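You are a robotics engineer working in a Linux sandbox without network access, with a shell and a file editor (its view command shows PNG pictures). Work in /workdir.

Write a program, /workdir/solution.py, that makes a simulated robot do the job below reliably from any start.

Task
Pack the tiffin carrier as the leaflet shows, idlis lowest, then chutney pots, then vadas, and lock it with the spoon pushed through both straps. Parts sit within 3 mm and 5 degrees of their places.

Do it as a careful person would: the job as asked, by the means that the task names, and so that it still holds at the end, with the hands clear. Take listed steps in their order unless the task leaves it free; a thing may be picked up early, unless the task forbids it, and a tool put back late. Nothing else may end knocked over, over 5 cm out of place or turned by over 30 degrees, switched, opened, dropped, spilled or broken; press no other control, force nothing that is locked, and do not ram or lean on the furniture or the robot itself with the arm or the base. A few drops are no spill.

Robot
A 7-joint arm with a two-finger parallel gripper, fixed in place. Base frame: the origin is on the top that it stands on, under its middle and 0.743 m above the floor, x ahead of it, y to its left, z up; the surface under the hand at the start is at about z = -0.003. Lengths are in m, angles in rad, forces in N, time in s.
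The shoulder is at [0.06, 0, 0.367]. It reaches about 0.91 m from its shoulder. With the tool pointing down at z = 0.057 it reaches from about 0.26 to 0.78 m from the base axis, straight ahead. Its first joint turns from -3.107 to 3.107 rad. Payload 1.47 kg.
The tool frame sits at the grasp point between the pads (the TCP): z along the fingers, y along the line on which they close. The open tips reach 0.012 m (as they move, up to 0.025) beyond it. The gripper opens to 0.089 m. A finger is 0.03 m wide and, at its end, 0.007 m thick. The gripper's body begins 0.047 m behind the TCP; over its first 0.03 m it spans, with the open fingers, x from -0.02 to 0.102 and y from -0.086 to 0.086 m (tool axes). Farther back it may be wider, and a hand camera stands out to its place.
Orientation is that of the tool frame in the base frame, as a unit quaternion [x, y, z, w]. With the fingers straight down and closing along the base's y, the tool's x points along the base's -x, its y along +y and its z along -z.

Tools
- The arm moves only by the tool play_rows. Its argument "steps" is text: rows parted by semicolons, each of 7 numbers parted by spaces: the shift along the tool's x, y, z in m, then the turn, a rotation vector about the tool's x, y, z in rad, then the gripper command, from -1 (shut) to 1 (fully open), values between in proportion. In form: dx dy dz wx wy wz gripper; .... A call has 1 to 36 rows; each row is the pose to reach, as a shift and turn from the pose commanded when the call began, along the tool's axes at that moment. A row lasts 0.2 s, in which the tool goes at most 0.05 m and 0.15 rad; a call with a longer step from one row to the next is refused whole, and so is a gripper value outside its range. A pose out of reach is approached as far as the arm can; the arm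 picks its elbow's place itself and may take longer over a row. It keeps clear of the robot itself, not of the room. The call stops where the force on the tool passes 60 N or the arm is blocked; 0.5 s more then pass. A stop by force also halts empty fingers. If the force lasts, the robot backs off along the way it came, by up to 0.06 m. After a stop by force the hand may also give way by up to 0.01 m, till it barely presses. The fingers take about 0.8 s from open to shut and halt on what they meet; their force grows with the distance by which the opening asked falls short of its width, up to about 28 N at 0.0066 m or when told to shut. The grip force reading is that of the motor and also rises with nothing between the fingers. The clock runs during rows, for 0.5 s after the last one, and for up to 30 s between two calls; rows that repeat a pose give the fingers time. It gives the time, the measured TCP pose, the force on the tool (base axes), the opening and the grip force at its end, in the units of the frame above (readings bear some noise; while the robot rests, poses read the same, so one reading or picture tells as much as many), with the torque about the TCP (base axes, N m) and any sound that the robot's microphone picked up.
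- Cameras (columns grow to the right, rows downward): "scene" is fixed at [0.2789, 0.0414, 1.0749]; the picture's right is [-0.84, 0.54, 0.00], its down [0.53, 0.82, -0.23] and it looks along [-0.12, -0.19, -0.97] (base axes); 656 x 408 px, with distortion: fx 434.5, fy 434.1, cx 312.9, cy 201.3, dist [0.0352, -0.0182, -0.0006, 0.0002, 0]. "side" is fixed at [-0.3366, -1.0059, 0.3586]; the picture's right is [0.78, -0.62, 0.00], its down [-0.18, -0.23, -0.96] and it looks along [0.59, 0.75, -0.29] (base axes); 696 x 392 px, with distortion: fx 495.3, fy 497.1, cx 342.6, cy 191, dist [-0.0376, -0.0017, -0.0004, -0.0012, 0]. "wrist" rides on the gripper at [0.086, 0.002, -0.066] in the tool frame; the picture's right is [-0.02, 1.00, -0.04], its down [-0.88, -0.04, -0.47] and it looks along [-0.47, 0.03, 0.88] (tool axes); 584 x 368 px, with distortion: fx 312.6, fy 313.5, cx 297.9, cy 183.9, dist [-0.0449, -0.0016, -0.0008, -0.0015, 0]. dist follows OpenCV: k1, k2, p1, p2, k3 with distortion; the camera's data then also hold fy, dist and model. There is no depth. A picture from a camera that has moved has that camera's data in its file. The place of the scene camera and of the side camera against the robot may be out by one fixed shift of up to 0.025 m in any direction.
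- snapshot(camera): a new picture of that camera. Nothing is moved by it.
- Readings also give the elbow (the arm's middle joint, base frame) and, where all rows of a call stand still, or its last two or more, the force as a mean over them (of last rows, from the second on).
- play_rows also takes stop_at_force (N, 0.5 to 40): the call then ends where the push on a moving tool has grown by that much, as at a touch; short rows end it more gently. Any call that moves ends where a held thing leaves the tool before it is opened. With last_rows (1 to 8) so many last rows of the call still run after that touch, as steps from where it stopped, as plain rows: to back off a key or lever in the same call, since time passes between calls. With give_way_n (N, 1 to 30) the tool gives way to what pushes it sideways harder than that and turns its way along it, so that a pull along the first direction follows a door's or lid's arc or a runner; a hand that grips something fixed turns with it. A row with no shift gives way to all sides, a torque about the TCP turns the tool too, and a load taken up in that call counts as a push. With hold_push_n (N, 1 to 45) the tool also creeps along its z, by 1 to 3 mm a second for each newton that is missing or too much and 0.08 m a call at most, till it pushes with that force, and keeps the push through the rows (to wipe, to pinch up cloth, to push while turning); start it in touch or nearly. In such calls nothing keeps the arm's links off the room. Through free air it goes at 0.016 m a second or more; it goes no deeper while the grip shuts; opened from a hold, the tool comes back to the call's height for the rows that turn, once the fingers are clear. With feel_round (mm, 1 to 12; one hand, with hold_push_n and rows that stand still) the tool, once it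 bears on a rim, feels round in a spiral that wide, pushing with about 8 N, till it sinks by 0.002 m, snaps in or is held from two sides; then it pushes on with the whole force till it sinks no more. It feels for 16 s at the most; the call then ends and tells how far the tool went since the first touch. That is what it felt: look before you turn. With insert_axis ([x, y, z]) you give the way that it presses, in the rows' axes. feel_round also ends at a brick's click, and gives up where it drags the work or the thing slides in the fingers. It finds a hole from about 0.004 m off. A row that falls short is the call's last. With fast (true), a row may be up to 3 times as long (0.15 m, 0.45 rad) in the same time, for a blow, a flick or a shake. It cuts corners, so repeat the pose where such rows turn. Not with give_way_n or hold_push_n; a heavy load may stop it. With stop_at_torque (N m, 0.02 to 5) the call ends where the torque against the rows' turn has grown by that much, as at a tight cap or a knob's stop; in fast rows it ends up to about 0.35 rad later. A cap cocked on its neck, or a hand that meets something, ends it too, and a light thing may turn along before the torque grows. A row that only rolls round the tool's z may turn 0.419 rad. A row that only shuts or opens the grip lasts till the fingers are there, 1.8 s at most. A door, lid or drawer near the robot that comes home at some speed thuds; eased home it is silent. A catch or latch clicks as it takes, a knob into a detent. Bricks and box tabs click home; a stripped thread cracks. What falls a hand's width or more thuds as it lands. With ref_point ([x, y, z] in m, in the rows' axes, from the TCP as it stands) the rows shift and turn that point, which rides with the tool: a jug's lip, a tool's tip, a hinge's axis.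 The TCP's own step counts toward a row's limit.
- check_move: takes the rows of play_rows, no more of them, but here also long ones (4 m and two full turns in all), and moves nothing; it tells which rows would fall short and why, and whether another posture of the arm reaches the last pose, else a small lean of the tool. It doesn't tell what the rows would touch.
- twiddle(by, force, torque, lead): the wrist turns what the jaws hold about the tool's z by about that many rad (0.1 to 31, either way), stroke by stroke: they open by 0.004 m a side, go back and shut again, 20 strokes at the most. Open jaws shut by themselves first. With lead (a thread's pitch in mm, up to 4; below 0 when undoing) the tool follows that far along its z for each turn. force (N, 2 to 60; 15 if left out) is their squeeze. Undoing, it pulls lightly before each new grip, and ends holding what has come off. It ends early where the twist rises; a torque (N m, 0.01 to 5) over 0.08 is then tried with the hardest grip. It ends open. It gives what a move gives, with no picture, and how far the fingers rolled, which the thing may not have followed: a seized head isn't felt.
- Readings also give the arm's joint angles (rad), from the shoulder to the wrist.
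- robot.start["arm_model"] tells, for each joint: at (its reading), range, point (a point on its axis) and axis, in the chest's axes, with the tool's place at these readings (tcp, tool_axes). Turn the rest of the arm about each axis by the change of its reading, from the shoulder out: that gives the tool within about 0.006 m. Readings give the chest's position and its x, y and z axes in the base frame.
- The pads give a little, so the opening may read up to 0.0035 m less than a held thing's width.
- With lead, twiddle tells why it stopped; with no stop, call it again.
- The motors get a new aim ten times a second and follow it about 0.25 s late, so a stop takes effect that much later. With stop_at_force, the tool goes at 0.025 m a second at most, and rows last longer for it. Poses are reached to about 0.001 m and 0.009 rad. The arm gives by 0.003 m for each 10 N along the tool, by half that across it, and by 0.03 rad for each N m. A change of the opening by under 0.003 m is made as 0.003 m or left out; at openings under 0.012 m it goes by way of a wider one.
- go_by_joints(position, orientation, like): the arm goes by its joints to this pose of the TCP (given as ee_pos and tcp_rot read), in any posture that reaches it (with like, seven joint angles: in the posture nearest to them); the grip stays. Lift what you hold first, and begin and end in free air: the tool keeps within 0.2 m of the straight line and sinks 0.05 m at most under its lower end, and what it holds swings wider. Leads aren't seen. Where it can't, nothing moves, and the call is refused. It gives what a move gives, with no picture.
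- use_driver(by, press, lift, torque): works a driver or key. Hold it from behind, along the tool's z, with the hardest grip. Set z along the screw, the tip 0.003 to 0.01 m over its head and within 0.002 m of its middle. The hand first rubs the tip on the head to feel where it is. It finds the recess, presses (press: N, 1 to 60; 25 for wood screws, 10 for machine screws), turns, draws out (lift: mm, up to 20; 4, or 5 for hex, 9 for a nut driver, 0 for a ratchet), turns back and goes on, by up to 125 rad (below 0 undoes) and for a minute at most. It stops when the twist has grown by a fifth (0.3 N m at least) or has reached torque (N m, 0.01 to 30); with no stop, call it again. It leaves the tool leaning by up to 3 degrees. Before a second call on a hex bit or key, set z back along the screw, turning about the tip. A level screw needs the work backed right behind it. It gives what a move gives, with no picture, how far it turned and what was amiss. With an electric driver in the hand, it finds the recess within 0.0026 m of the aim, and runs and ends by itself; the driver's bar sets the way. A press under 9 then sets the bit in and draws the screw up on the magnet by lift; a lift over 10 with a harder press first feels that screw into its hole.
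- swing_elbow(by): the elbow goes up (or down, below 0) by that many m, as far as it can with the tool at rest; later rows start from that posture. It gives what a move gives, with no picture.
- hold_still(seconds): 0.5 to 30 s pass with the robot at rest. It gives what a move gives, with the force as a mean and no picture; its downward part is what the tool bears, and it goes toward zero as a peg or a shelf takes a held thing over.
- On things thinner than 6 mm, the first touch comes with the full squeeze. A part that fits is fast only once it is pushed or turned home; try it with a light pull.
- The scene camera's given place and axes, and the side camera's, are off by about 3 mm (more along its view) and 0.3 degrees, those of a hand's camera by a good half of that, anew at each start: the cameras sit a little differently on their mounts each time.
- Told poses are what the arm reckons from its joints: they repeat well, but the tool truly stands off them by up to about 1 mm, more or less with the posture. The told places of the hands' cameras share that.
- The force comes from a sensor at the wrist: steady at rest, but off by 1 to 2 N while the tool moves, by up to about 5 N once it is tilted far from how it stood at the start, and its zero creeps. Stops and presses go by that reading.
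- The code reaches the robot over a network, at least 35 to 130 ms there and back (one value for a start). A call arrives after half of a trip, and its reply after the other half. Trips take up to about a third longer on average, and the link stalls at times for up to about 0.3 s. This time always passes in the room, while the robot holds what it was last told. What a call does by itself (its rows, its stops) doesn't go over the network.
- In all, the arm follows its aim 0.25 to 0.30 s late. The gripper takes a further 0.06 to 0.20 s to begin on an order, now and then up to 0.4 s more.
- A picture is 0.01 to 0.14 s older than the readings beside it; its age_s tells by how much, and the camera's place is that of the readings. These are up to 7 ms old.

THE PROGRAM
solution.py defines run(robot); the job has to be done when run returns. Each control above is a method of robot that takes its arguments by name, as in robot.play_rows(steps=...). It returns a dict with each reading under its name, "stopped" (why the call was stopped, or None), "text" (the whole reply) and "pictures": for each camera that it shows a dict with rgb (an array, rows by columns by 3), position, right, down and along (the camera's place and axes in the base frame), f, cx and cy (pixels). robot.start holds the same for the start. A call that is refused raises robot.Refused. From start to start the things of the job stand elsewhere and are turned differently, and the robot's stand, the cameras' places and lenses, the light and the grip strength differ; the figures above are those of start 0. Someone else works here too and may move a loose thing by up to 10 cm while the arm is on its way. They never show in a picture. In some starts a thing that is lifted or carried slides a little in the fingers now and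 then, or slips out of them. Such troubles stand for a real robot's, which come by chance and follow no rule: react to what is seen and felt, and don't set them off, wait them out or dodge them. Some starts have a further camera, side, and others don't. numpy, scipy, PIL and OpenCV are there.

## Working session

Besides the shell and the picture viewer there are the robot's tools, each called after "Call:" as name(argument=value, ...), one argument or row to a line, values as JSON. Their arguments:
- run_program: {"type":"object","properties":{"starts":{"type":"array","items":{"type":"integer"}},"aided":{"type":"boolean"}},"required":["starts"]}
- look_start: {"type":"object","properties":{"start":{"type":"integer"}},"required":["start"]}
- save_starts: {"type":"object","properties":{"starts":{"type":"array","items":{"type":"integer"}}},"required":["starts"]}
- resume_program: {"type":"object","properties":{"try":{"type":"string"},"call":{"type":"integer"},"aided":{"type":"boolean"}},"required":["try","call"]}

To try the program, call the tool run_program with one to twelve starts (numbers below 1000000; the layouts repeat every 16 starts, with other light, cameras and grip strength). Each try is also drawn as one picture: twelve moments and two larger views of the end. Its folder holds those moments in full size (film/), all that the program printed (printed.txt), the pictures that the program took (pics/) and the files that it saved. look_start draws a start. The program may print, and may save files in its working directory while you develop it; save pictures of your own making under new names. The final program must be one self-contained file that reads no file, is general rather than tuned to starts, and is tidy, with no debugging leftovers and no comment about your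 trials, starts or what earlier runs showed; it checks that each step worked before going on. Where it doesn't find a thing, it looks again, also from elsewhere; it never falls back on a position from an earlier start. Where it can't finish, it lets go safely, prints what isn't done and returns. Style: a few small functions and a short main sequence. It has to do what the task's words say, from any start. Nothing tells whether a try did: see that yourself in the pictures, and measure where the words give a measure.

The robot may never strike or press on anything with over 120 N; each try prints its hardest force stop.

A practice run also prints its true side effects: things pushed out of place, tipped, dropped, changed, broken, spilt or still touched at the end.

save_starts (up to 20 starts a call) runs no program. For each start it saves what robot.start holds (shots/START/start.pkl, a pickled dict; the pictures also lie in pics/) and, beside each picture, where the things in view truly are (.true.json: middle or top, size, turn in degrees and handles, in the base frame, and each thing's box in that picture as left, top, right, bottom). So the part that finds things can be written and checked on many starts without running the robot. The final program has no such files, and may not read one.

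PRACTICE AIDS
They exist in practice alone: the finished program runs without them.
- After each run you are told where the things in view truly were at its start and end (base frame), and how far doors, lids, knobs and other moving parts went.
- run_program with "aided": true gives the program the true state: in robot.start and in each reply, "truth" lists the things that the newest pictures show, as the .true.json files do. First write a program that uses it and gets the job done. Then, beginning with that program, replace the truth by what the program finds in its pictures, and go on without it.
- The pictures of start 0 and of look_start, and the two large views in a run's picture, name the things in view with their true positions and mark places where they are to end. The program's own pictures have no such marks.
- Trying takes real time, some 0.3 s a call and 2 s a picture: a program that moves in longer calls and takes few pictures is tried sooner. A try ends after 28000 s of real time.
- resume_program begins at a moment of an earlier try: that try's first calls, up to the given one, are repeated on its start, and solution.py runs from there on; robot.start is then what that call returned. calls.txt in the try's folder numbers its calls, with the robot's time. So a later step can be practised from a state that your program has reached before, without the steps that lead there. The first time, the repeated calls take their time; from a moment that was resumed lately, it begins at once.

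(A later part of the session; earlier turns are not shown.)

```bash
cd /workdir && cat src/task.py
```

```text
Grasp = namedtuple("Grasp", "ahead side height lean width turns flaw", defaults=[0])
Plan = namedtuple("Plan", "cost thing grasp pick_turn spare put_turn drop")
LAYERS = (("idli", 33, (45, 135, 225, 315)), ("pot", 31, (30, 150, 270)), ("vada", 31, (30, 150, 270)))
STRAP_TOP, LOCKED, DRAWN = 175, np.array([103, 0, 148]), 160
TIP, STEM = np.array([-189, 0, 13]), np.array([-85, 0, 13])
TOPS = {"tin": 6, "idli": 20, "pot": 30, "vada": 20, "lid": 28, "handle": 49, "spoon": 11, "frame": 4}
NEAR_ENOUGH = {"tin": 1.4, "lid": 1.6, "handle": 3}
SOFT = {"idli": 42, "vada": 47.8}  # greatest widths
BITE = 6.3  # how far the fingertips reach past the widest part of soft food
SPARES = (0.014, 0.007, 0.0035)
ACROSS = np.add.outer((90, 270), (0, -12, 12, -24, 24)).ravel()
SWIVELS, SKEWS = np.array([0, -23, 23]), np.arange(-8, 8.1, 0.5)
JIGGLE = np.vstack([np.zeros((2, 3)), 1.5 * unit([0, 180, 90, 270]), 2.6 * unit([45, 225, 135, 315, 0, 180, 90, 270])])
SEATS = {  # the height over its seat to which a part is lowered, that under which it counts as in, the push it may meet
    "tin": (2, 3.2, 0.7), "lid": (-1, 1, 20), "handle": (1, 6, 20)}


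def steps():
    """What goes where in the frame, in the leaflet's order."""
    for level, (food, radius, angles) in enumerate(LAYERS):
        yield "tin", (4 + 40 * level) * UP
        for angle in angles:
            yield food, radius * unit(angle) + (10 + 40 * level) * UP
    yield from (("lid", 124 * UP), ("handle", 152 * UP), ("spoon", LOCKED))


def grasps(kind, scale):
    """Ways to hold a thing: the fingertips' place from its foot, the lean, its width, the hand's turns against it."""
    turns = np.arange(0, 360, 5.0 if kind in FOOD else 10.0)
    for lean in (-14, -6, 0, 6, 12, 20, 28) if kind in FOOD else (-15, 0, 12, 22, 33):
        rise, slope, _ = unit(lean) * MM
        if kind == "tin":
            ahead = -(12.5 * MM + 7.5 * abs(slope)) * slope / rise
            yield from (Grasp(ahead, side * scale, 46 * scale - 0.025, lean, 4 * scale, turns) for side in (59, -59))
        elif kind == "lid":
            yield Grasp(-6 * slope, 0, 13 * scale + 14 * abs(slope), lean, 32 * scale, turns)
        elif kind == "handle":
            yield Grasp(-14 * slope, 0, 42 * scale - 0.014, lean, 14 * scale, (0, 180))
        elif kind == "spoon":
            for depth, end in itertools.product((13, 9, 5), (0, 180)):
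                yield Grasp(-depth * slope, 0, 14 * scale - depth * rise, lean, 34 * scale, (end,), 2 * (13 - depth))
        elif kind == "pot":
            yield from (Grasp(ahead * MM, 0, 14 * scale + 6 * abs(slope), lean, 46 * scale, turns) for ahead in (-6, 0, 6))
        else:
            for shift in (-10, -5, 0, 5, 10):
                ahead, height = shift * rise - BITE * slope, 10 * scale - BITE * rise - shift * slope
                if height > 12.5 * abs(slope) + 0.5 * MM:
                    yield Grasp(ahead, 0, height, lean, SOFT[kind] * scale, turns, (150 * ahead) ** 2)


def grasp_pose(p, grasp, yaw):
    pose = Pose(p + grasp.ahead * unit(yaw) + grasp.side * unit(yaw + 90) + grasp.height * UP, yaw, grasp.lean)
    return shifted(pose, -tip_depth(grasp.width) * tool_axes(pose)[:, 2])


def alike(a, b):
    return np.linalg.norm(a.p - b.p) < 0.03 and abs(wrap(a.yaw - b.yaw)) < 20 and abs(a.lean - b.lean) < 10


class Packer:
    def __init__(self, robot):
        self.arm = Arm(robot)
        self.bench = Bench(self.arm)
        self.held, self.grasp, self.hold, self.origin = None, None, None, None
        self.tried, self.failed, self.places = None, [], {}
        self.last_thing = None  #DBG

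    def cost(self, pose, boxes, points, room):
        """Grows as the fingers or the hand lack room, with the arm's strain, and near poses that failed."""
        gaps = clearances(pose, boxes, points)
        lack = np.maximum([1 - gaps[:5].min() / room, 1 - gaps[5:].min() / 0.006], 0)
        return 10 * lack @ lack + self.arm.strain(pose) + 8 * sum(alike(pose, other) for other in self.failed)

    def best_turn(self, places, yaw, grasp, spare, points, room):
        """The cost of the turn that suits the hand best at all these places, and that turn."""
        boxes = hand_boxes(grasp.width + spare, grasp.width)
        return min((max(self.cost(grasp_pose(p, grasp, yaw + by), boxes, points, room) for p in places), by)
                   for by in grasp.turns)

    def best_way(self, thing, ways, spare=0):
        """The cost, the turn and the way, among these ways to meet a thing, that suit the hand best."""
        points = self.bench.obstacles(thing.p, thing)
        scored = [(*self.best_turn([thing.p], thing.yaw, grasp, spare, points, 3 * MM), grasp) for grasp in ways]
        return min(scored, key=lambda s: s[0] + abs(s[2].lean - ways[0].lean) / 4)

    def best_pose(self, thing, ways):
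        _, by, grasp = self.best_way(thing, ways)
        log('   pose c%.1f' % _, by, np.array(grasp[:5]))  #DBG
        self.tried = grasp_pose(thing.p, grasp, thing.yaw + by)
        return self.tried

    def plan(self, things, place):
        """Which of these like things to take, and how; food at the edge of reach goes first, while the tin has room."""
        bench, kind, puts = self.bench, things[0].kind, []
        way = np.array([bench.target(kind, place + back * unit(0)) for back in ((0, 80, DRAWN) if kind == "spoon" else (0,))])
        points = np.vstack([bench.obstacles(p, things[0]) for p in way])
        for grasp in grasps(kind, bench.scale):
            for drop in (0, 0.006, 0.01, 0.013, 0.0155, 0.018) if kind in SOFT else (0,):
                cost, put_turn = self.best_turn(way + drop * UP, bench.frame.yaw, grasp, 0.004, points, 2 * MM)
                puts.append((cost + 400 * drop + abs(grasp.lean) / 10 + grasp.flaw, grasp, put_turn, drop))
                if cost < 2:
                    break
        best, farthest = Plan(np.inf, *[None] * 6), max(things, key=lambda thing: span(thing.p - self.arm.shoulder))
        for thing in [farthest] if kind in FOOD and span(farthest.p - self.arm.shoulder) > 0.72 else things:
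            points = bench.obstacles(thing.p, thing)
            for (put_cost, grasp, put_turn, drop), spare in itertools.product(sorted(puts, key=lambda p: p[0]), SPARES):
                if put_cost + 300 * (0.014 - spare) < best.cost:
                    cost, pick_turn = self.best_turn([thing.p], thing.yaw, grasp, spare, points, 3 * MM)
                    plan = Plan(cost + put_cost + 300 * (0.014 - spare), thing, grasp, pick_turn, spare, put_turn, drop)
                    best = min(best, plan, key=lambda p: p.cost)
        return best

    def spoon_turn(self, turns):
        """Which of these turns of the frame suits the spoon's way best; a half turn is no more than a change of sides."""
        frame, axes, costs = self.bench.frame, self.bench.frame.axes, {}
        for by in turns:
            frame.axes = turn(by) @ axes
            costs[by] = self.plan(self.bench.perches(*self.bench.all("spoon")), LOCKED).cost + 15 * bool(by % 180)
        frame.axes = axes
        log('sides', {by: round(float(cost), 1) for by, cost in costs.items()})  #DBG
        return min(costs, key=costs.get)

    def choose_side(self):
        """Decides from which side the spoon will go in; the frame's x axis then points there."""
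        frame = self.bench.frame
        if self.spoon_turn(np.r_[SWIVELS, SWIVELS + 180]) > 90:
            frame.axes = turn(frame.yaw + 180)
        self.bench.carrier.put(frame.p, frame.axes)
        self.bench.packed.append(frame)

    def make_room(self):
        """Turns the carrier a little by its handle, where the spoon has no room before the strap."""
        arm, carrier, start = self.arm, self.bench.carrier, self.arm.pose
        by = self.spoon_turn(SWIVELS)
        with contextlib.suppress(OutOfReach):
            for spin in (by / 2, by + np.sign(by), by) if by else ():
                arm.move(Pose(carrier.p + turn(spin) @ (start.p - carrier.p), start.yaw + spin, start.lean))
        carrier.put(carrier.p, turn(arm.pose.yaw - start.yaw) @ carrier.axes)

    def squeeze_gently(self, width):
        """Shuts the fingers just far enough to hold soft food; small changes go by way of a wider opening."""
        arm, opening = self.arm, width - 0.3 * MM
        while opening > width - 5 * MM:
            arm.grip(opening)
            felt = arm.squeeze()
            log('   squeeze %.1f %.2f' % ((opening - width) / MM, felt))  #DBG
            if felt > 0.4:
                return
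            arm.grip(opening + 4 * MM)
            opening -= (0.25 if felt > 0.16 else 0.5) * MM
        raise Lost("nothing is between the fingers")

    def approach(self, thing, plan):
        """Brings the open fingers round the thing, and looks at it on the way."""
        arm, bench, views = self.arm, self.bench, []
        self.tried = pose = grasp_pose(thing.p, plan.grasp, thing.yaw + plan.pick_turn)
        arm.grip(plan.grasp.width + plan.spare)
        arm.travel(shifted(pose, 0.1 * UP), pose)
        for height, step, least in ((0.03, 0.005, 0.95), (0, 0.003, 0.75)):
            views.append(bench.look())
            if not bench.track(thing, views, square(0.012), least * (0.7 if thing.kind == "spoon" else 1)):
                raise Lost(f"the {thing.kind} is not where it was")
            pose = grasp_pose(thing.p, plan.grasp, thing.yaw + plan.pick_turn)
            arm.move(at_height(pose, arm.p[2]))
            if arm.move(shifted(pose, height * UP), step, stop_at_force=3) and arm.p[2] > pose.p[2] + 2.5 * MM:
                raise Trouble(f"something is in the way of the {thing.kind}")

    def pick(self, thing, plan):
        arm, bench = self.arm, self.bench
        self.approach(thing, plan)
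        if thing.kind in SOFT:
            self.squeeze_gently(plan.grasp.width)
        else:
            arm.grip(0.0)
        if not arm.holding() or abs(arm.gap - plan.grasp.width) > 0.006:
            raise Lost(f"the {thing.kind} is not between the fingers")
        self.grasp = plan.grasp
        self.centre(thing)
        if thing.kind == "spoon":
            bench.track(thing, [bench.look()], square(0.005), 0.4, SKEWS)
        self.note_hold(thing)
        self.lift(thing)

    def centre(self, thing):
        """The fingers draw a thing to their middle; a tin's wall also lines up along the pads."""
        p, yaw, _ = self.arm.pose
        off = p - grasp_pose(thing.p + self.grasp.height * thing.axes[:, 2], self.grasp, yaw).p
        thing.p = thing.p + turn(yaw) @ (off @ turn(yaw) * [thing.kind == "tin", 1, 0])

    def lift(self, thing):
        """Lifts a thing; where it reaches under the plate of the robot's stand, draws it out first."""
        arm, points = self.arm, self.bench.place(thing, SHAPES[thing.kind].body)
        way, by = unit(heading(off_plate(thing.p))), np.zeros(3)
        while span(off_plate(points + by)).min() < (0.012 if thing.kind == "spoon" else MM):
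            by = by + 0.003 * way
        self.origin, arm.keep_off = shifted(arm.pose, by), 0.38 if thing.kind == "spoon" else 0.28
        if by.any():
            arm.move(shifted(arm.pose, 0.012 * UP), 0.004)
            arm.move(shifted(arm.pose, by), 0.006)
        arm.move(shifted(self.origin, (0.02 if thing.kind == "spoon" else 0.06) * UP), 0.01)

    def note_hold(self, thing):
        self.held, self.hold = thing, ((thing.p - self.arm.p) @ self.arm.axes, self.arm.axes.T @ thing.axes)
        self.arm.carrying = True

    def carried(self):
        """The held thing, where the hand now has it."""
        self.held.put(self.arm.p + self.arm.axes @ self.hold[0], self.arm.axes @ self.hold[1])
        return self.held

    def check_hold(self, view):
        """Makes sure that the thing is still held, and measures it anew if it has plainly slid."""
        arm, bench, thing = self.arm, self.bench, self.carried()
        if not arm.holding():
            raise Lost(f"the {thing.kind} slipped out of the fingers")
        score, height = bench.match(thing, [view], square(0.7 * MM, 0.35 * MM)).max(), thing.p[2]
        swings = range(-12, 13, 3), (arm.p + 0.015 * arm.axes[:, 2], arm.axes[:, 1])
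        turns = () if thing.kind in FOOD else (SKEWS,) if thing.kind == "spoon" else swings
        if bench.track(thing, [view], square(0.002, MM, np.arange(-14, 2) * MM), 0.5, *turns):
            if thing.kind == "tin":
                self.centre(thing)
            if thing.p[2] < height - 2.5 * MM or score < 0.6 * thing.score:
                log('SLID %.2f' % score, true_of(thing))  #DBG
                self.note_hold(thing)
        self.carried()

    def aim(self, place, spin=0):
        """The pose of the hand that brings the held thing level to its place."""
        thing, pose = self.carried(), self.arm.pose
        spin = spin if thing.kind in ROUND else wrap(self.bench.frame.yaw - thing.yaw, 180)
        pose = Pose(self.bench.target(thing.kind, place), pose.yaw + spin,
                    pose.lean - np.degrees(thing.axes[:, 2] @ unit(pose.yaw)))
        return shifted(pose, -tool_axes(pose) @ self.hold[0])

    def look_down(self, thing):
        """A picture from straight above a thing, with its length across the picture; from higher up with a full hand."""
        height, leans = (0.34, (0, 10)) if self.held else (0.26, (18, 8, 26))
        self.arm.travel(self.best_pose(thing, [Grasp(0.055, 0, height + self.bench.table - thing.p[2], lean, OPEN, ACROSS)
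                                               for lean in leans]))
        view = self.bench.look()
        if self.held:
            self.carried()
        return view

    def overlook(self):
        """Looks down on the carrier, and follows it."""
        for _ in range(3):
            view = self.look_down(self.bench.frame)
            if self.bench.track_carrier([view]):
                return view
            self.bench.find_carrier()
        raise Trouble("the carrier is not to be seen")

    def bring(self, place, plan, height):
        """Carries the held thing to a height over its place, and looks at both."""
        arm, bench, kind = self.arm, self.bench, self.held.kind
        for seen in (False, True):
            self.tried = grasp_pose(bench.target(kind, place), plan.grasp, bench.frame.yaw + plan.put_turn)
            back = DRAWN * bench.scale * bench.frame.axes[:, 0] * (kind == "spoon")
            arm.travel(*[shifted(self.tried, by) for by in (height * UP, height * UP + back, back, 0)])
            view = bench.look()
            self.check_hold(view)
            if bench.carrier_shows(view) or seen:
                return
            self.overlook()

    def lower(self, place, spin=0):
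        """Lowers the held part toward its seat till it bears; returns how far above the seat it ends."""
        arm, low = self.arm, SEATS[self.held.kind][0]
        goal = self.aim(place + low * UP, spin)
        arm.move(at_height(arm.pose, max(arm.p[2] + 0.005, goal.p[2] + 0.009)), 0.004)
        arm.move(at_height(goal, arm.p[2]), 0.004)
        if arm.p[2] < goal.p[2] + 0.03 or not arm.move(shifted(goal, 0.01 * UP), 0.004, stop_at_force=3):
            arm.move(goal, 0.0012, stop_at_force=3 if low > 0 else 5)
        return (arm.p[2] - goal.p[2]) / MM + low

    def seat(self, place):
        """Sets the held part on the one below; where it catches, tries round about, then where it sank deepest."""
        arm, bench, kind, stops = self.arm, self.bench, self.held.kind, []
        spots = place + JIGGLE + sum(bench.local(bench.frame, tin.p) * FLAT for tin in bench.top_tin() if kind in ROUND) * 0.7
        free, (_, high, push) = arm.rest()[2], SEATS[kind]
        for k, spot in enumerate([*spots, *spots]):
            stops.append(self.lower(spot, 5 * (kind == "lid" and 0 < k < 5)))
            log('seat %.1f' % stops[-1], np.round(arm.rest() - free * UP, 1))  #DBG
            if stops[-1] < high and arm.rest()[2] - free < push or k >= len(spots) and stops[-1] < min(*stops, 8) + 1:
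                return
            if k == 0:
                arm.move(shifted(arm.pose, 0.015 * UP), 0.005)
                self.check_hold(bench.look())
        raise Trouble(f"the {kind} does not seat")

    def put(self, place, plan):
        arm = self.arm
        over = (STRAP_TOP - place[2]) * self.bench.scale
        self.bring(place, plan, over + 0.03)
        goal = self.aim(place)
        arm.move(shifted(goal, (over + 0.012) * UP), 0.005)
        if self.held.kind in FOOD:
            goal = shifted(goal, (plan.drop + 0.5 * MM) * UP)
            if arm.ease(shifted(goal, 0.02 * UP), 2.5, 0.005) > 0.003:
                raise Trouble(f"the {self.held.kind} does not go in")
            arm.move(goal, 0.0015, stop_at_force=1.5)
            self.bench.look(); log('LOW %.1f' % ((arm.p - goal.p)[2] / MM), true_of(self.carried()))  #DBG
        else:
            self.seat(place)
        if self.held.kind == "handle":
            self.make_room()
        self.let_go()

    def amend_hold(self, bowl, tip):
        """Notes that the two ends of the held spoon are off by so much, in its own axes."""
        spoon, bend = self.carried(), Rotation.from_rotvec(np.cross(unit(0), tip - bowl) / TIP[0])
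        spoon.put(self.bench.place(spoon, bowl), spoon.axes @ bend.as_matrix())
        self.note_hold(spoon)

    def level_spoon(self, place):
        """Feels the near strap's top with the spoon's tip, to learn how far the tip droops; tells whether it did."""
        arm, bench = self.arm, self.bench
        for height, step in ((75, 0.02), (28, 0.005)):
            arm.move(self.aim(place + [146, 0, height]), step, stop_at_force=2)
        if not arm.touch(0.45, 0.036):
            return False
        droop = bench.local(bench.frame, bench.place(self.carried(), TIP))[2] - STRAP_TOP - 1.5
        log('DROOP %.1f' % droop)  #DBG
        self.amend_hold(np.zeros(3), -droop * UP)
        for back in (146, DRAWN):
            arm.move(self.aim(place + [back, 0, 24]), 0.005)
        return True

    def push_through(self, place):
        """Pushes the spoon in by stages, and gives way where its stem bears on the near strap; tells whether it is in."""
        arm = self.arm
        arm.move(self.aim(place + [DRAWN, 0, 0]), 0.005, stop_at_force=3)
        free = arm.rest()
        for back in (110, 80, 55, 40, 32, 26, 0):
            left = arm.ease(self.aim(place + [back, 0, 0]), 1.6)
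            push = (arm.rest() - free) @ self.bench.frame.axes * [0, 1, 1]
            log('PUSH', back, '%.1f' % (left / MM), np.round(push, 2))  #DBG
            self.amend_hold(-1.5 * np.sign(push) * (abs(push) > 0.35), np.zeros(3))
            if left > 0.006:
                return False
        return True

    def thread(self, place, plan):
        """Pushes the spoon through both straps; where it catches, draws back and tries higher, lower and aside."""
        for y, z in ((0, 0), (0, 0), (0, 2), (0, -1.5), (3, 0), (-3, 0)):
            self.bring(place, plan, 0.075)
            if self.level_spoon(place) and self.push_through(place + [0, y, z]):
                return self.let_go()
            for height in (z, 75):
                self.arm.move(self.aim(place + [DRAWN, y, height]), 0.005)
            self.overlook()
        raise Trouble("the spoon does not go through the straps")

    def let_go(self):
        arm, narrow = self.arm, not self.held or self.carried().kind in FOOD
        self.held, arm.carrying, arm.keep_off = None, False, 0.28
        arm.grip(min(arm.gap + (0.0045 if narrow else 0.012), OPEN))
        arm.rest()
        if narrow and self.last_thing: self.bench.look(); log('FELL', true_of(self.last_thing))  #DBG
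        self.rise()

    def rise(self):
        arm = self.arm
        arm.move(shifted(arm.pose, 0.03 * UP), 0.01)
        arm.climb(max(CLEAR_Z, arm.p[2] + 0.03))
        arm.grip(OPEN)

    def inspect(self, things):
        """Looks into the carrier; returns how far each of the things is from its place."""
        bench, views = self.bench, [self.overlook()]
        for thing in things:
            thing.put(thing.p * FLAT + bench.target(thing.kind, self.places[thing]) * UP, turn(thing.yaw))
            if thing.kind == "spoon":
                thing.p = thing.p - 1.5 * MM * UP
                views.append(self.look_down(thing))
            if not bench.track(thing, views, square(0.012), 0.5 if thing.kind == "spoon" else 0.7) and thing not in bench.packed:
                raise Lost(f"the {thing.kind} is not where it was put")
            if thing.kind == "idli":
                bench.fit_crease(thing, views[0])
            result(bench, thing, self.places[thing], thing.p - bench.target(thing.kind, self.places[thing]))  #DBG
        return [thing.p - bench.target(thing.kind, self.places[thing]) for thing in things]

    def touch_top(self, thing):
        """Sets the fingertips lightly on a thing; returns how far above its seen top that is, and the free force."""
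        arm, scale = self.arm, self.bench.scale
        gap, turns = 18 * scale * (thing.kind == "idli"), np.arange(0, 360, 10.0)
        pose = self.best_pose(thing, [Grasp(ahead * MM, 0, TOPS[thing.kind] * scale + abs(lean) / 4700, lean, gap, turns)
                                      for lean in (0, -6, 6, -12, 12, 20) for ahead in (0, -5, 5)])
        arm.grip(gap)
        arm.travel(at_height(pose, CLEAR_Z), pose)
        if arm.ease(shifted(pose, 0.012 * UP), 2, 0.005) < 0.003:
            free = arm.rest()[2]
            if arm.move(shifted(pose, 0.004 * UP), 0.001, stop_at_force=1.5) or arm.touch(0.8, 0.01):
                return arm.p[2] - pose.p[2], free
        raise Trouble(f"the fingers miss the {thing.kind}")

    def nudge(self, thing, by):
        """Slides a thing along by its top."""
        log('NUDGE', thing.kind, np.round(by / MM, 1))  #DBG
        try:
            self.arm.drag(by, self.touch_top(thing)[1])
            thing.p = thing.p + by / 2
        except Trouble as trouble:
            log('NUDGEFAIL', trouble)  #DBG
            self.failed.append(self.tried)
        self.rise()

    def gauge(self):
        """Touches the frame's floor, so that the arm's heights agree with those seen."""
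        for _ in range(3):
            was, high = self.bench.frame.p, np.inf
            with contextlib.suppress(Trouble):
                high, _ = self.touch_top(self.bench.frame)
            self.rise()
            self.overlook()
            log('GAUGE %.1f' % (high / MM), true_of(self.bench.frame))  #DBG
            if abs(high) < 0.005 and span(self.bench.frame.p - was) < 0.02:
                self.arm.offset = -high * UP
                return

    def correct(self, thing):
        """Checks the thing's place, and slides it and the food beside it to where they belong."""
        layer = [other for other in self.bench.packed if other.kind == thing.kind and other.kind in FOOD] + [thing]
        for left in range(2 + 2 * len(layer), -1, -1):
            off, worst = max(zip(self.inspect(layer), layer), key=lambda pair: span(pair[0]))
            if span(off) < NEAR_ENOUGH.get(thing.kind, 1.7) * MM or not left:
                break
            self.nudge(worst, -off * FLAT)
        if span(off) > 3 * MM:
            print(f"Not done: the {worst.kind} sits {span(off) / MM:.0f} mm from its place")

    def set_down(self):
        """Brings back what is still held, or as near as the arm gets, and clears the hand."""
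        arm = self.arm
        for by in np.arange(0, 0.1, 0.02) if self.held else ():
            easy = (arm.shoulder + 0.45 * unit(arm.bearing(self.origin.p)) - self.origin.p) * FLAT
            goal = shifted(self.origin, by * unit(heading(easy)))
            with contextlib.suppress(Lost, OutOfReach):
                if arm.holding():
                    arm.travel(shifted(goal, 0.05 * UP), goal)
                    arm.move(goal, 0.002, stop_at_force=2)
                break
        self.let_go()

    def slide_out(self, plan, place):
        """Slides food out of the tray's corner, if the fingers lack room there; tells whether it did."""
        thing, was = plan.thing, plan.thing.p
        by = 0.01 * unit(heading(self.bench.tray_near(was)[0] - was))
        thing.p = was + by
        better, thing.p = plan.cost > 8 and self.plan([thing], place).cost < plan.cost - 8, was
        if better:
            self.nudge(thing, by)
            self.bench.track(thing, [self.look_down(thing)], square(0.012), 0.8)
        return better

    def stem_ways(self, spoon, perch):
        """Ways to take the spoon by its stem to a perch, with a turn over the tray's middle: cost, grasp and poses."""
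        bench, stem = self.bench, self.bench.place(spoon, STEM)
        points = np.vstack([bench.obstacles(bench.place(thing, STEM), spoon) for thing in (spoon, perch)])
        for lean, end, depth in itertools.product((0, -15, 12, 22, 33), (0, 180), (10, 4)):
            height = max(stem[2] - depth * MM, bench.ground(stem)) + abs(lean) / 4700 - spoon.p[2]
            grasp = Grasp(STEM[0] * bench.scale * unit(end)[0], 0, height, lean, 9 * bench.scale, (end,), (10 - depth) / 3)
            a, b = (grasp_pose(thing.p, grasp, thing.yaw + end) for thing in (spoon, perch))
            over = bench.tray_near(stem)[0] + (max(a.p[2], b.p[2]) + 0.02) * UP
            way = [a, *[Pose(over, a.yaw + k * wrap(b.yaw - a.yaw), lean) for k in (0, 0.5, 1)], at_height(b, over[2]), b]
            cost = max(self.cost(pose, hand_boxes(grasp.width + SPARES[1], grasp.width), points, 3 * MM) for pose in way)
            yield 0.7 * cost + grasp.flaw + abs(lean) / 10 + sum(np.diff([self.arm.twist(pose) / 70 for pose in way]) ** 2), grasp, way

    def lay_out(self, plan, place):
        """Lays the spoon across a rim of the tray, if its bowl can be held better there; tells whether it did."""
        arm, bench, spoon, ways = self.arm, self.bench, plan.thing, []
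        for perch in bench.perches(spoon):
            cost, grasp, way = min(self.stem_ways(spoon, perch), key=lambda way: way[0])
            ways.append((cost + self.plan([perch], place).cost, grasp, way, perch))
            log('   perch %.1f %.1f' % (cost, ways[-1][0]), perch, grasp.lean, grasp.turns)  #DBG
        cost, grasp, way, perch = min(ways, key=lambda way: way[0])
        if cost > plan.cost - 3:
            return False
        self.pick(spoon, Plan(cost, spoon, grasp, *grasp.turns, SPARES[1], None, 0))
        if span(arm.p - way[1].p) > 0.15:
            arm.travel(*way[1:])
        for self.tried in way[1:-1]:
            arm.move(self.tried, 0.012)
        arm.move(way[-1], 0.002, stop_at_force=2)
        self.let_go()
        spoon.put(perch.p, perch.axes)
        return True

    def pack(self, kind, place):
        """Brings one thing of this kind to its place; after trouble, finds it again and goes on from there."""
        bench, off = self.bench, np.inf
        self.failed, choice = [], [thing for thing in bench.all(kind) if thing not in bench.packed]
        for _ in range(8):
            plan = self.plan(choice, place)
            thing, self.places[plan.thing] = plan.thing, place
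            self.last_thing = thing; save_state(self)  #DBG
            log('PLAN', thing, 'c%.1f' % plan.cost, np.array(plan.grasp[:5]), np.array(plan[3:]))  #DBG
            try:
                if off > 0.008:
                    if kind in FOOD and self.slide_out(plan, place) or kind == "spoon" and self.lay_out(plan, place):
                        continue
                    self.pick(thing, plan)
                    (self.thread if kind == "spoon" else self.put)(place, plan)
                self.correct(thing)
                return bench.packed.append(thing)
            except Trouble as trouble:
                print(f"Starting over with the {kind}: {trouble}")
                log('TROUBLE', trouble)  #DBG
                self.failed += [] if isinstance(trouble, Lost) else [self.tried]
                here = self.arm.p
                self.set_down()
                bench.find_again(thing, here, bench.target(kind, place))
            off = np.linalg.norm(thing.p - bench.target(kind, place))
            if span(thing.p - bench.frame.p) < 0.07:
                choice = [thing]
        raise Trouble(f"the {kind} does not get into place")


def run(robot):
    packer, todo = Packer(robot), list(steps())
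    todo = todo[:LIMIT]  #DBG
    try:
        packer.bench.survey()
        report(packer.bench)  #DBG
        packer.choose_side()
        packer.gauge()
        while todo:
            packer.pack(*todo[0])
            todo.pop(0)
        packer.rise()
    except (Trouble, robot.Refused) as trouble:
        log('GAVEUP', traceback.format_exc())  #DBG
        print(f"Stopped, as {trouble}. Not packed: " + ", ".join(kind for kind, _ in todo))
        with contextlib.suppress(Trouble, robot.Refused):
            packer.set_down()
```

```bash
cd /workdir && ./fin 048; ./rs 048 | tail -40
```

```text
96: t2.4 i1.2 i2.0 i1.8 i2.2 t2.3 p1.5 p1.7 p1.7 t1.0 v1.2 v1.7 v2.3 l0.5 h1.2
97: t0.7 i1.2 i1.3 i0.8 i0.2 t0.0 p1.4 p1.2 p0.5 t1.0 v0.7 v0.8 v0.7 l1.0 h0.3
98: t1.2 i1.2 i0.3 i0.7 i0.3 t1.0 p1.1 p1.1 p1.1 t0.3 v0.5 v0.9 v1.2 l1.0 h2.3
101: t2.0 i1.8 i1.7 i2.3 i3.5 t1.1 p1.3 p1.1 p3.3 t1.4 v1.7 v2.1 v3.3 l1.1 h2.3
103: t0.1 i1.5 i1.0 i1.0 i1.0 t0.5 p0.9 p0.3 p0.8 t1.3 v1.1 v1.4 v1.0 l1.3 h1.6
104: t0.2 i0.9 i0.9 i0.5 i0.9 t1.0 p1.3 p1.3 p0.6 t1.0 v1.9 v1.7 v2.0 l1.0 h0.4
105: t0.2 i0.6 i0.8 i0.7 i0.7 t0.2 p1.6 p1.6 p1.2 t1.4 v1.6 v1.7 v1.2 l1.6 h1.4
107: t1.0 i1.1 i1.1 i0.3 i1.2 t1.4 p1.7 p0.6 p0.7 t1.1 v1.2 v1.4 v1.6 l1.0 h2.1
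109: t0.4 i0.9 i1.3 i1.1 i1.3 t1.5 p0.7 p1.9 p1.4 t1.2 v1.0 v1.1 v1.0 l1.6 h0.5
110: t1.0 i2.1 i2.0 i1.5 i1.6 t1.0 p1.5 p1.6 p1.1 t1.3 v1.5 v1.8 v1.6 l1.8 h0.4
111: t1.4 i1.8 i1.1 i1.1 i1.1 t1.1 p1.0 p0.6 p1.3 t1.2 v1.8 v0.4 v0.7 l1.5 h1.2
96: t2.1/2.3 > t1.8/1.4 > t1.3/1.4 i0.2/0.7 i0.4/1.7 i1.7/1.9 > i0.5/1.0 i1.4/2.3 t2.8/2.2 > t2.1/2.2 > t2.1/2.2 > t2.0/2.2 > t1.9/2.2 p0.2/1.5 p0.4/1.7 p0.8/2.4 ~ t1.7/1.4 > t0.8/1.0 ! v1.7/1.7 v0.8/1.6 v1.3/1.4 > v1.2/1.1 l0.8/0.5 h1.2/0.6 s1.9
97: t0.5/0.2 ~ i2.8/2.2 > i2.4/2.2 > i1.4/1.3 i1.4/1.4 i0.7/1.0 > i0.1/1.2 t0.2/0.5 p1.1/1.4 p1.4/1.2 p0.3/0.5 t0.8/1.0 v0.5/0.6 v0.2/0.8 > v0.6/0.6 l0.7/1.0 ! h0.6/0.3 ~ s3.2 > s1.6
98: t1.3/1.4 > i0.8/1.1 i1.0/1.4 i2.3/2.3 > i0.9/1.6 i0.6/1.2 > i0.6/1.2 > i0.6/1.2 > i0.7/0.9 t0.7/1.1 p1.3/1.1 p1.1/1.6 p1.2/0.6 t0.4/1.0 v1.9/1.1 > v0.1/1.0 v0.6/0.9 ! v1.1/0.6 l0.9/1.0 ~ h1.0/1.0 ~ s3.0 > s2.3 > s1.8
101: ~ t1.6/1.0 > t1.4/1.0 > t1.2/2.0 i1.8/2.5 > i1.0/1.6 i1.0/2.1 i2.0/1.9 > i0.4/2.5 > i0.1/1.9 i1.4/1.6 t2.1/2.2 > t1.9/1.4 > t2.0/1.4 > t2.7/2.2 > t1.8/1.4 ! p1.2/1.7 ! p1.2/1.9 p0.9/0.6 t1.0/0.8 v0.5/1.0 v1.2/0.9 v0.8/0.6 l0.4/0.5 ~ h1.6/1.5 ~ ~ ~ ~ ! !
103: t0.5/1.0 i1.0/1.3 i0.4/0.7 i0.9/0.6 > i0.9/1.5 > i1.1/1.5 ! i1.8/1.3 > i0.4/0.7 t1.0/1.1 p0.7/0.9 p0.6/1.3 p0.8/1.3 t0.7/1.3 v0.5/0.6 v1.0/1.0 > v0.3/0.3 l0.7/1.0 h1.0/1.4 s1.6
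104: t0.5/1.0 i0.7/1.1 i1.0/1.9 i2.8/3.4 > i0.5/0.6 i0.8/0.9 t1.0/1.0 p0.5/1.3 p1.2/1.3 p0.7/1.4 ~ t0.2/0.3 v1.0/0.6 v0.5/0.5 v0.9/1.5 l1.6/1.4 > l0.9/1.0 ~ h0.6/0.4 s2.9 > s1.5
105: ! ~ t1.9/2.1 > t0.9/1.2 i0.2/1.5 i0.6/1.8 i1.5/2.1 i1.0/1.4 t1.2/1.6 p0.9/2.1 ~ p0.9/2.1 p0.5/1.1 t1.4/2.1 > t1.2/1.6 v0.3/1.0 v1.0/2.1 v1.1/1.2 ~ l1.9/2.1 > l1.7/2.1 > l1.7/2.1 > l1.5/2.1 h0.1/0.7 ~ s3.5 > s1.6
107: ~ t2.2/2.0 > t0.5/0.0 i2.1/2.1 > i0.8/0.9 i2.9/3.3 > i0.6/1.1 i0.3/1.3 i0.9/2.2 t1.5/1.4 > t0.8/1.0 p0.5/0.6 p0.9/0.5 p0.8/1.0 t0.2/0.5 ! v1.8/1.5 > v1.4/1.8 v0.9/1.1 v0.4/1.0 l0.4/0.3 h1.3/1.4 ~ ~ ! ~ s4.4 > s2.0
109: t0.1/0.1 i0.7/0.9 i0.7/1.3 i0.6/1.1 i0.9/1.3 ~ t1.4/1.0 > t0.6/1.0 p0.7/1.0 p1.0/2.1 p1.0/1.6 ~ t0.4/1.4 v0.1/0.7 v0.7/1.3 v0.1/1.2 ~ l1.0/1.4 ~ h0.9/0.5 ~ s1.6
110: t1.3/2.0 i0.6/2.0 i0.9/1.8 i0.3/1.3 i0.3/1.3 t0.9/1.0 p0.9/1.4 p0.7/1.7 p0.8/0.6 t1.9/2.4 > t0.7/1.3 v0.3/1.4 v1.0/1.7 v1.0/1.4 l0.5/1.6 h0.7/0.9 s1.7
111: t0.8/0.7 > > > i0.9/0.7 i0.8/0.8 i2.1/1.7 > i2.2/2.2 > i0.3/0.7 i0.7/0.7 t1.6/1.0 > t0.4/0.0 p1.0/0.7 ! p0.8/1.0 p0.4/0.7 ~ t1.2/1.0 v0.6/1.1 v0.1/0.9 v0.4/1.0 l2.1/1.5 > l0.1/1.1 ~ h1.5/1.5 ~ ~ s2.7 > s1.6
```

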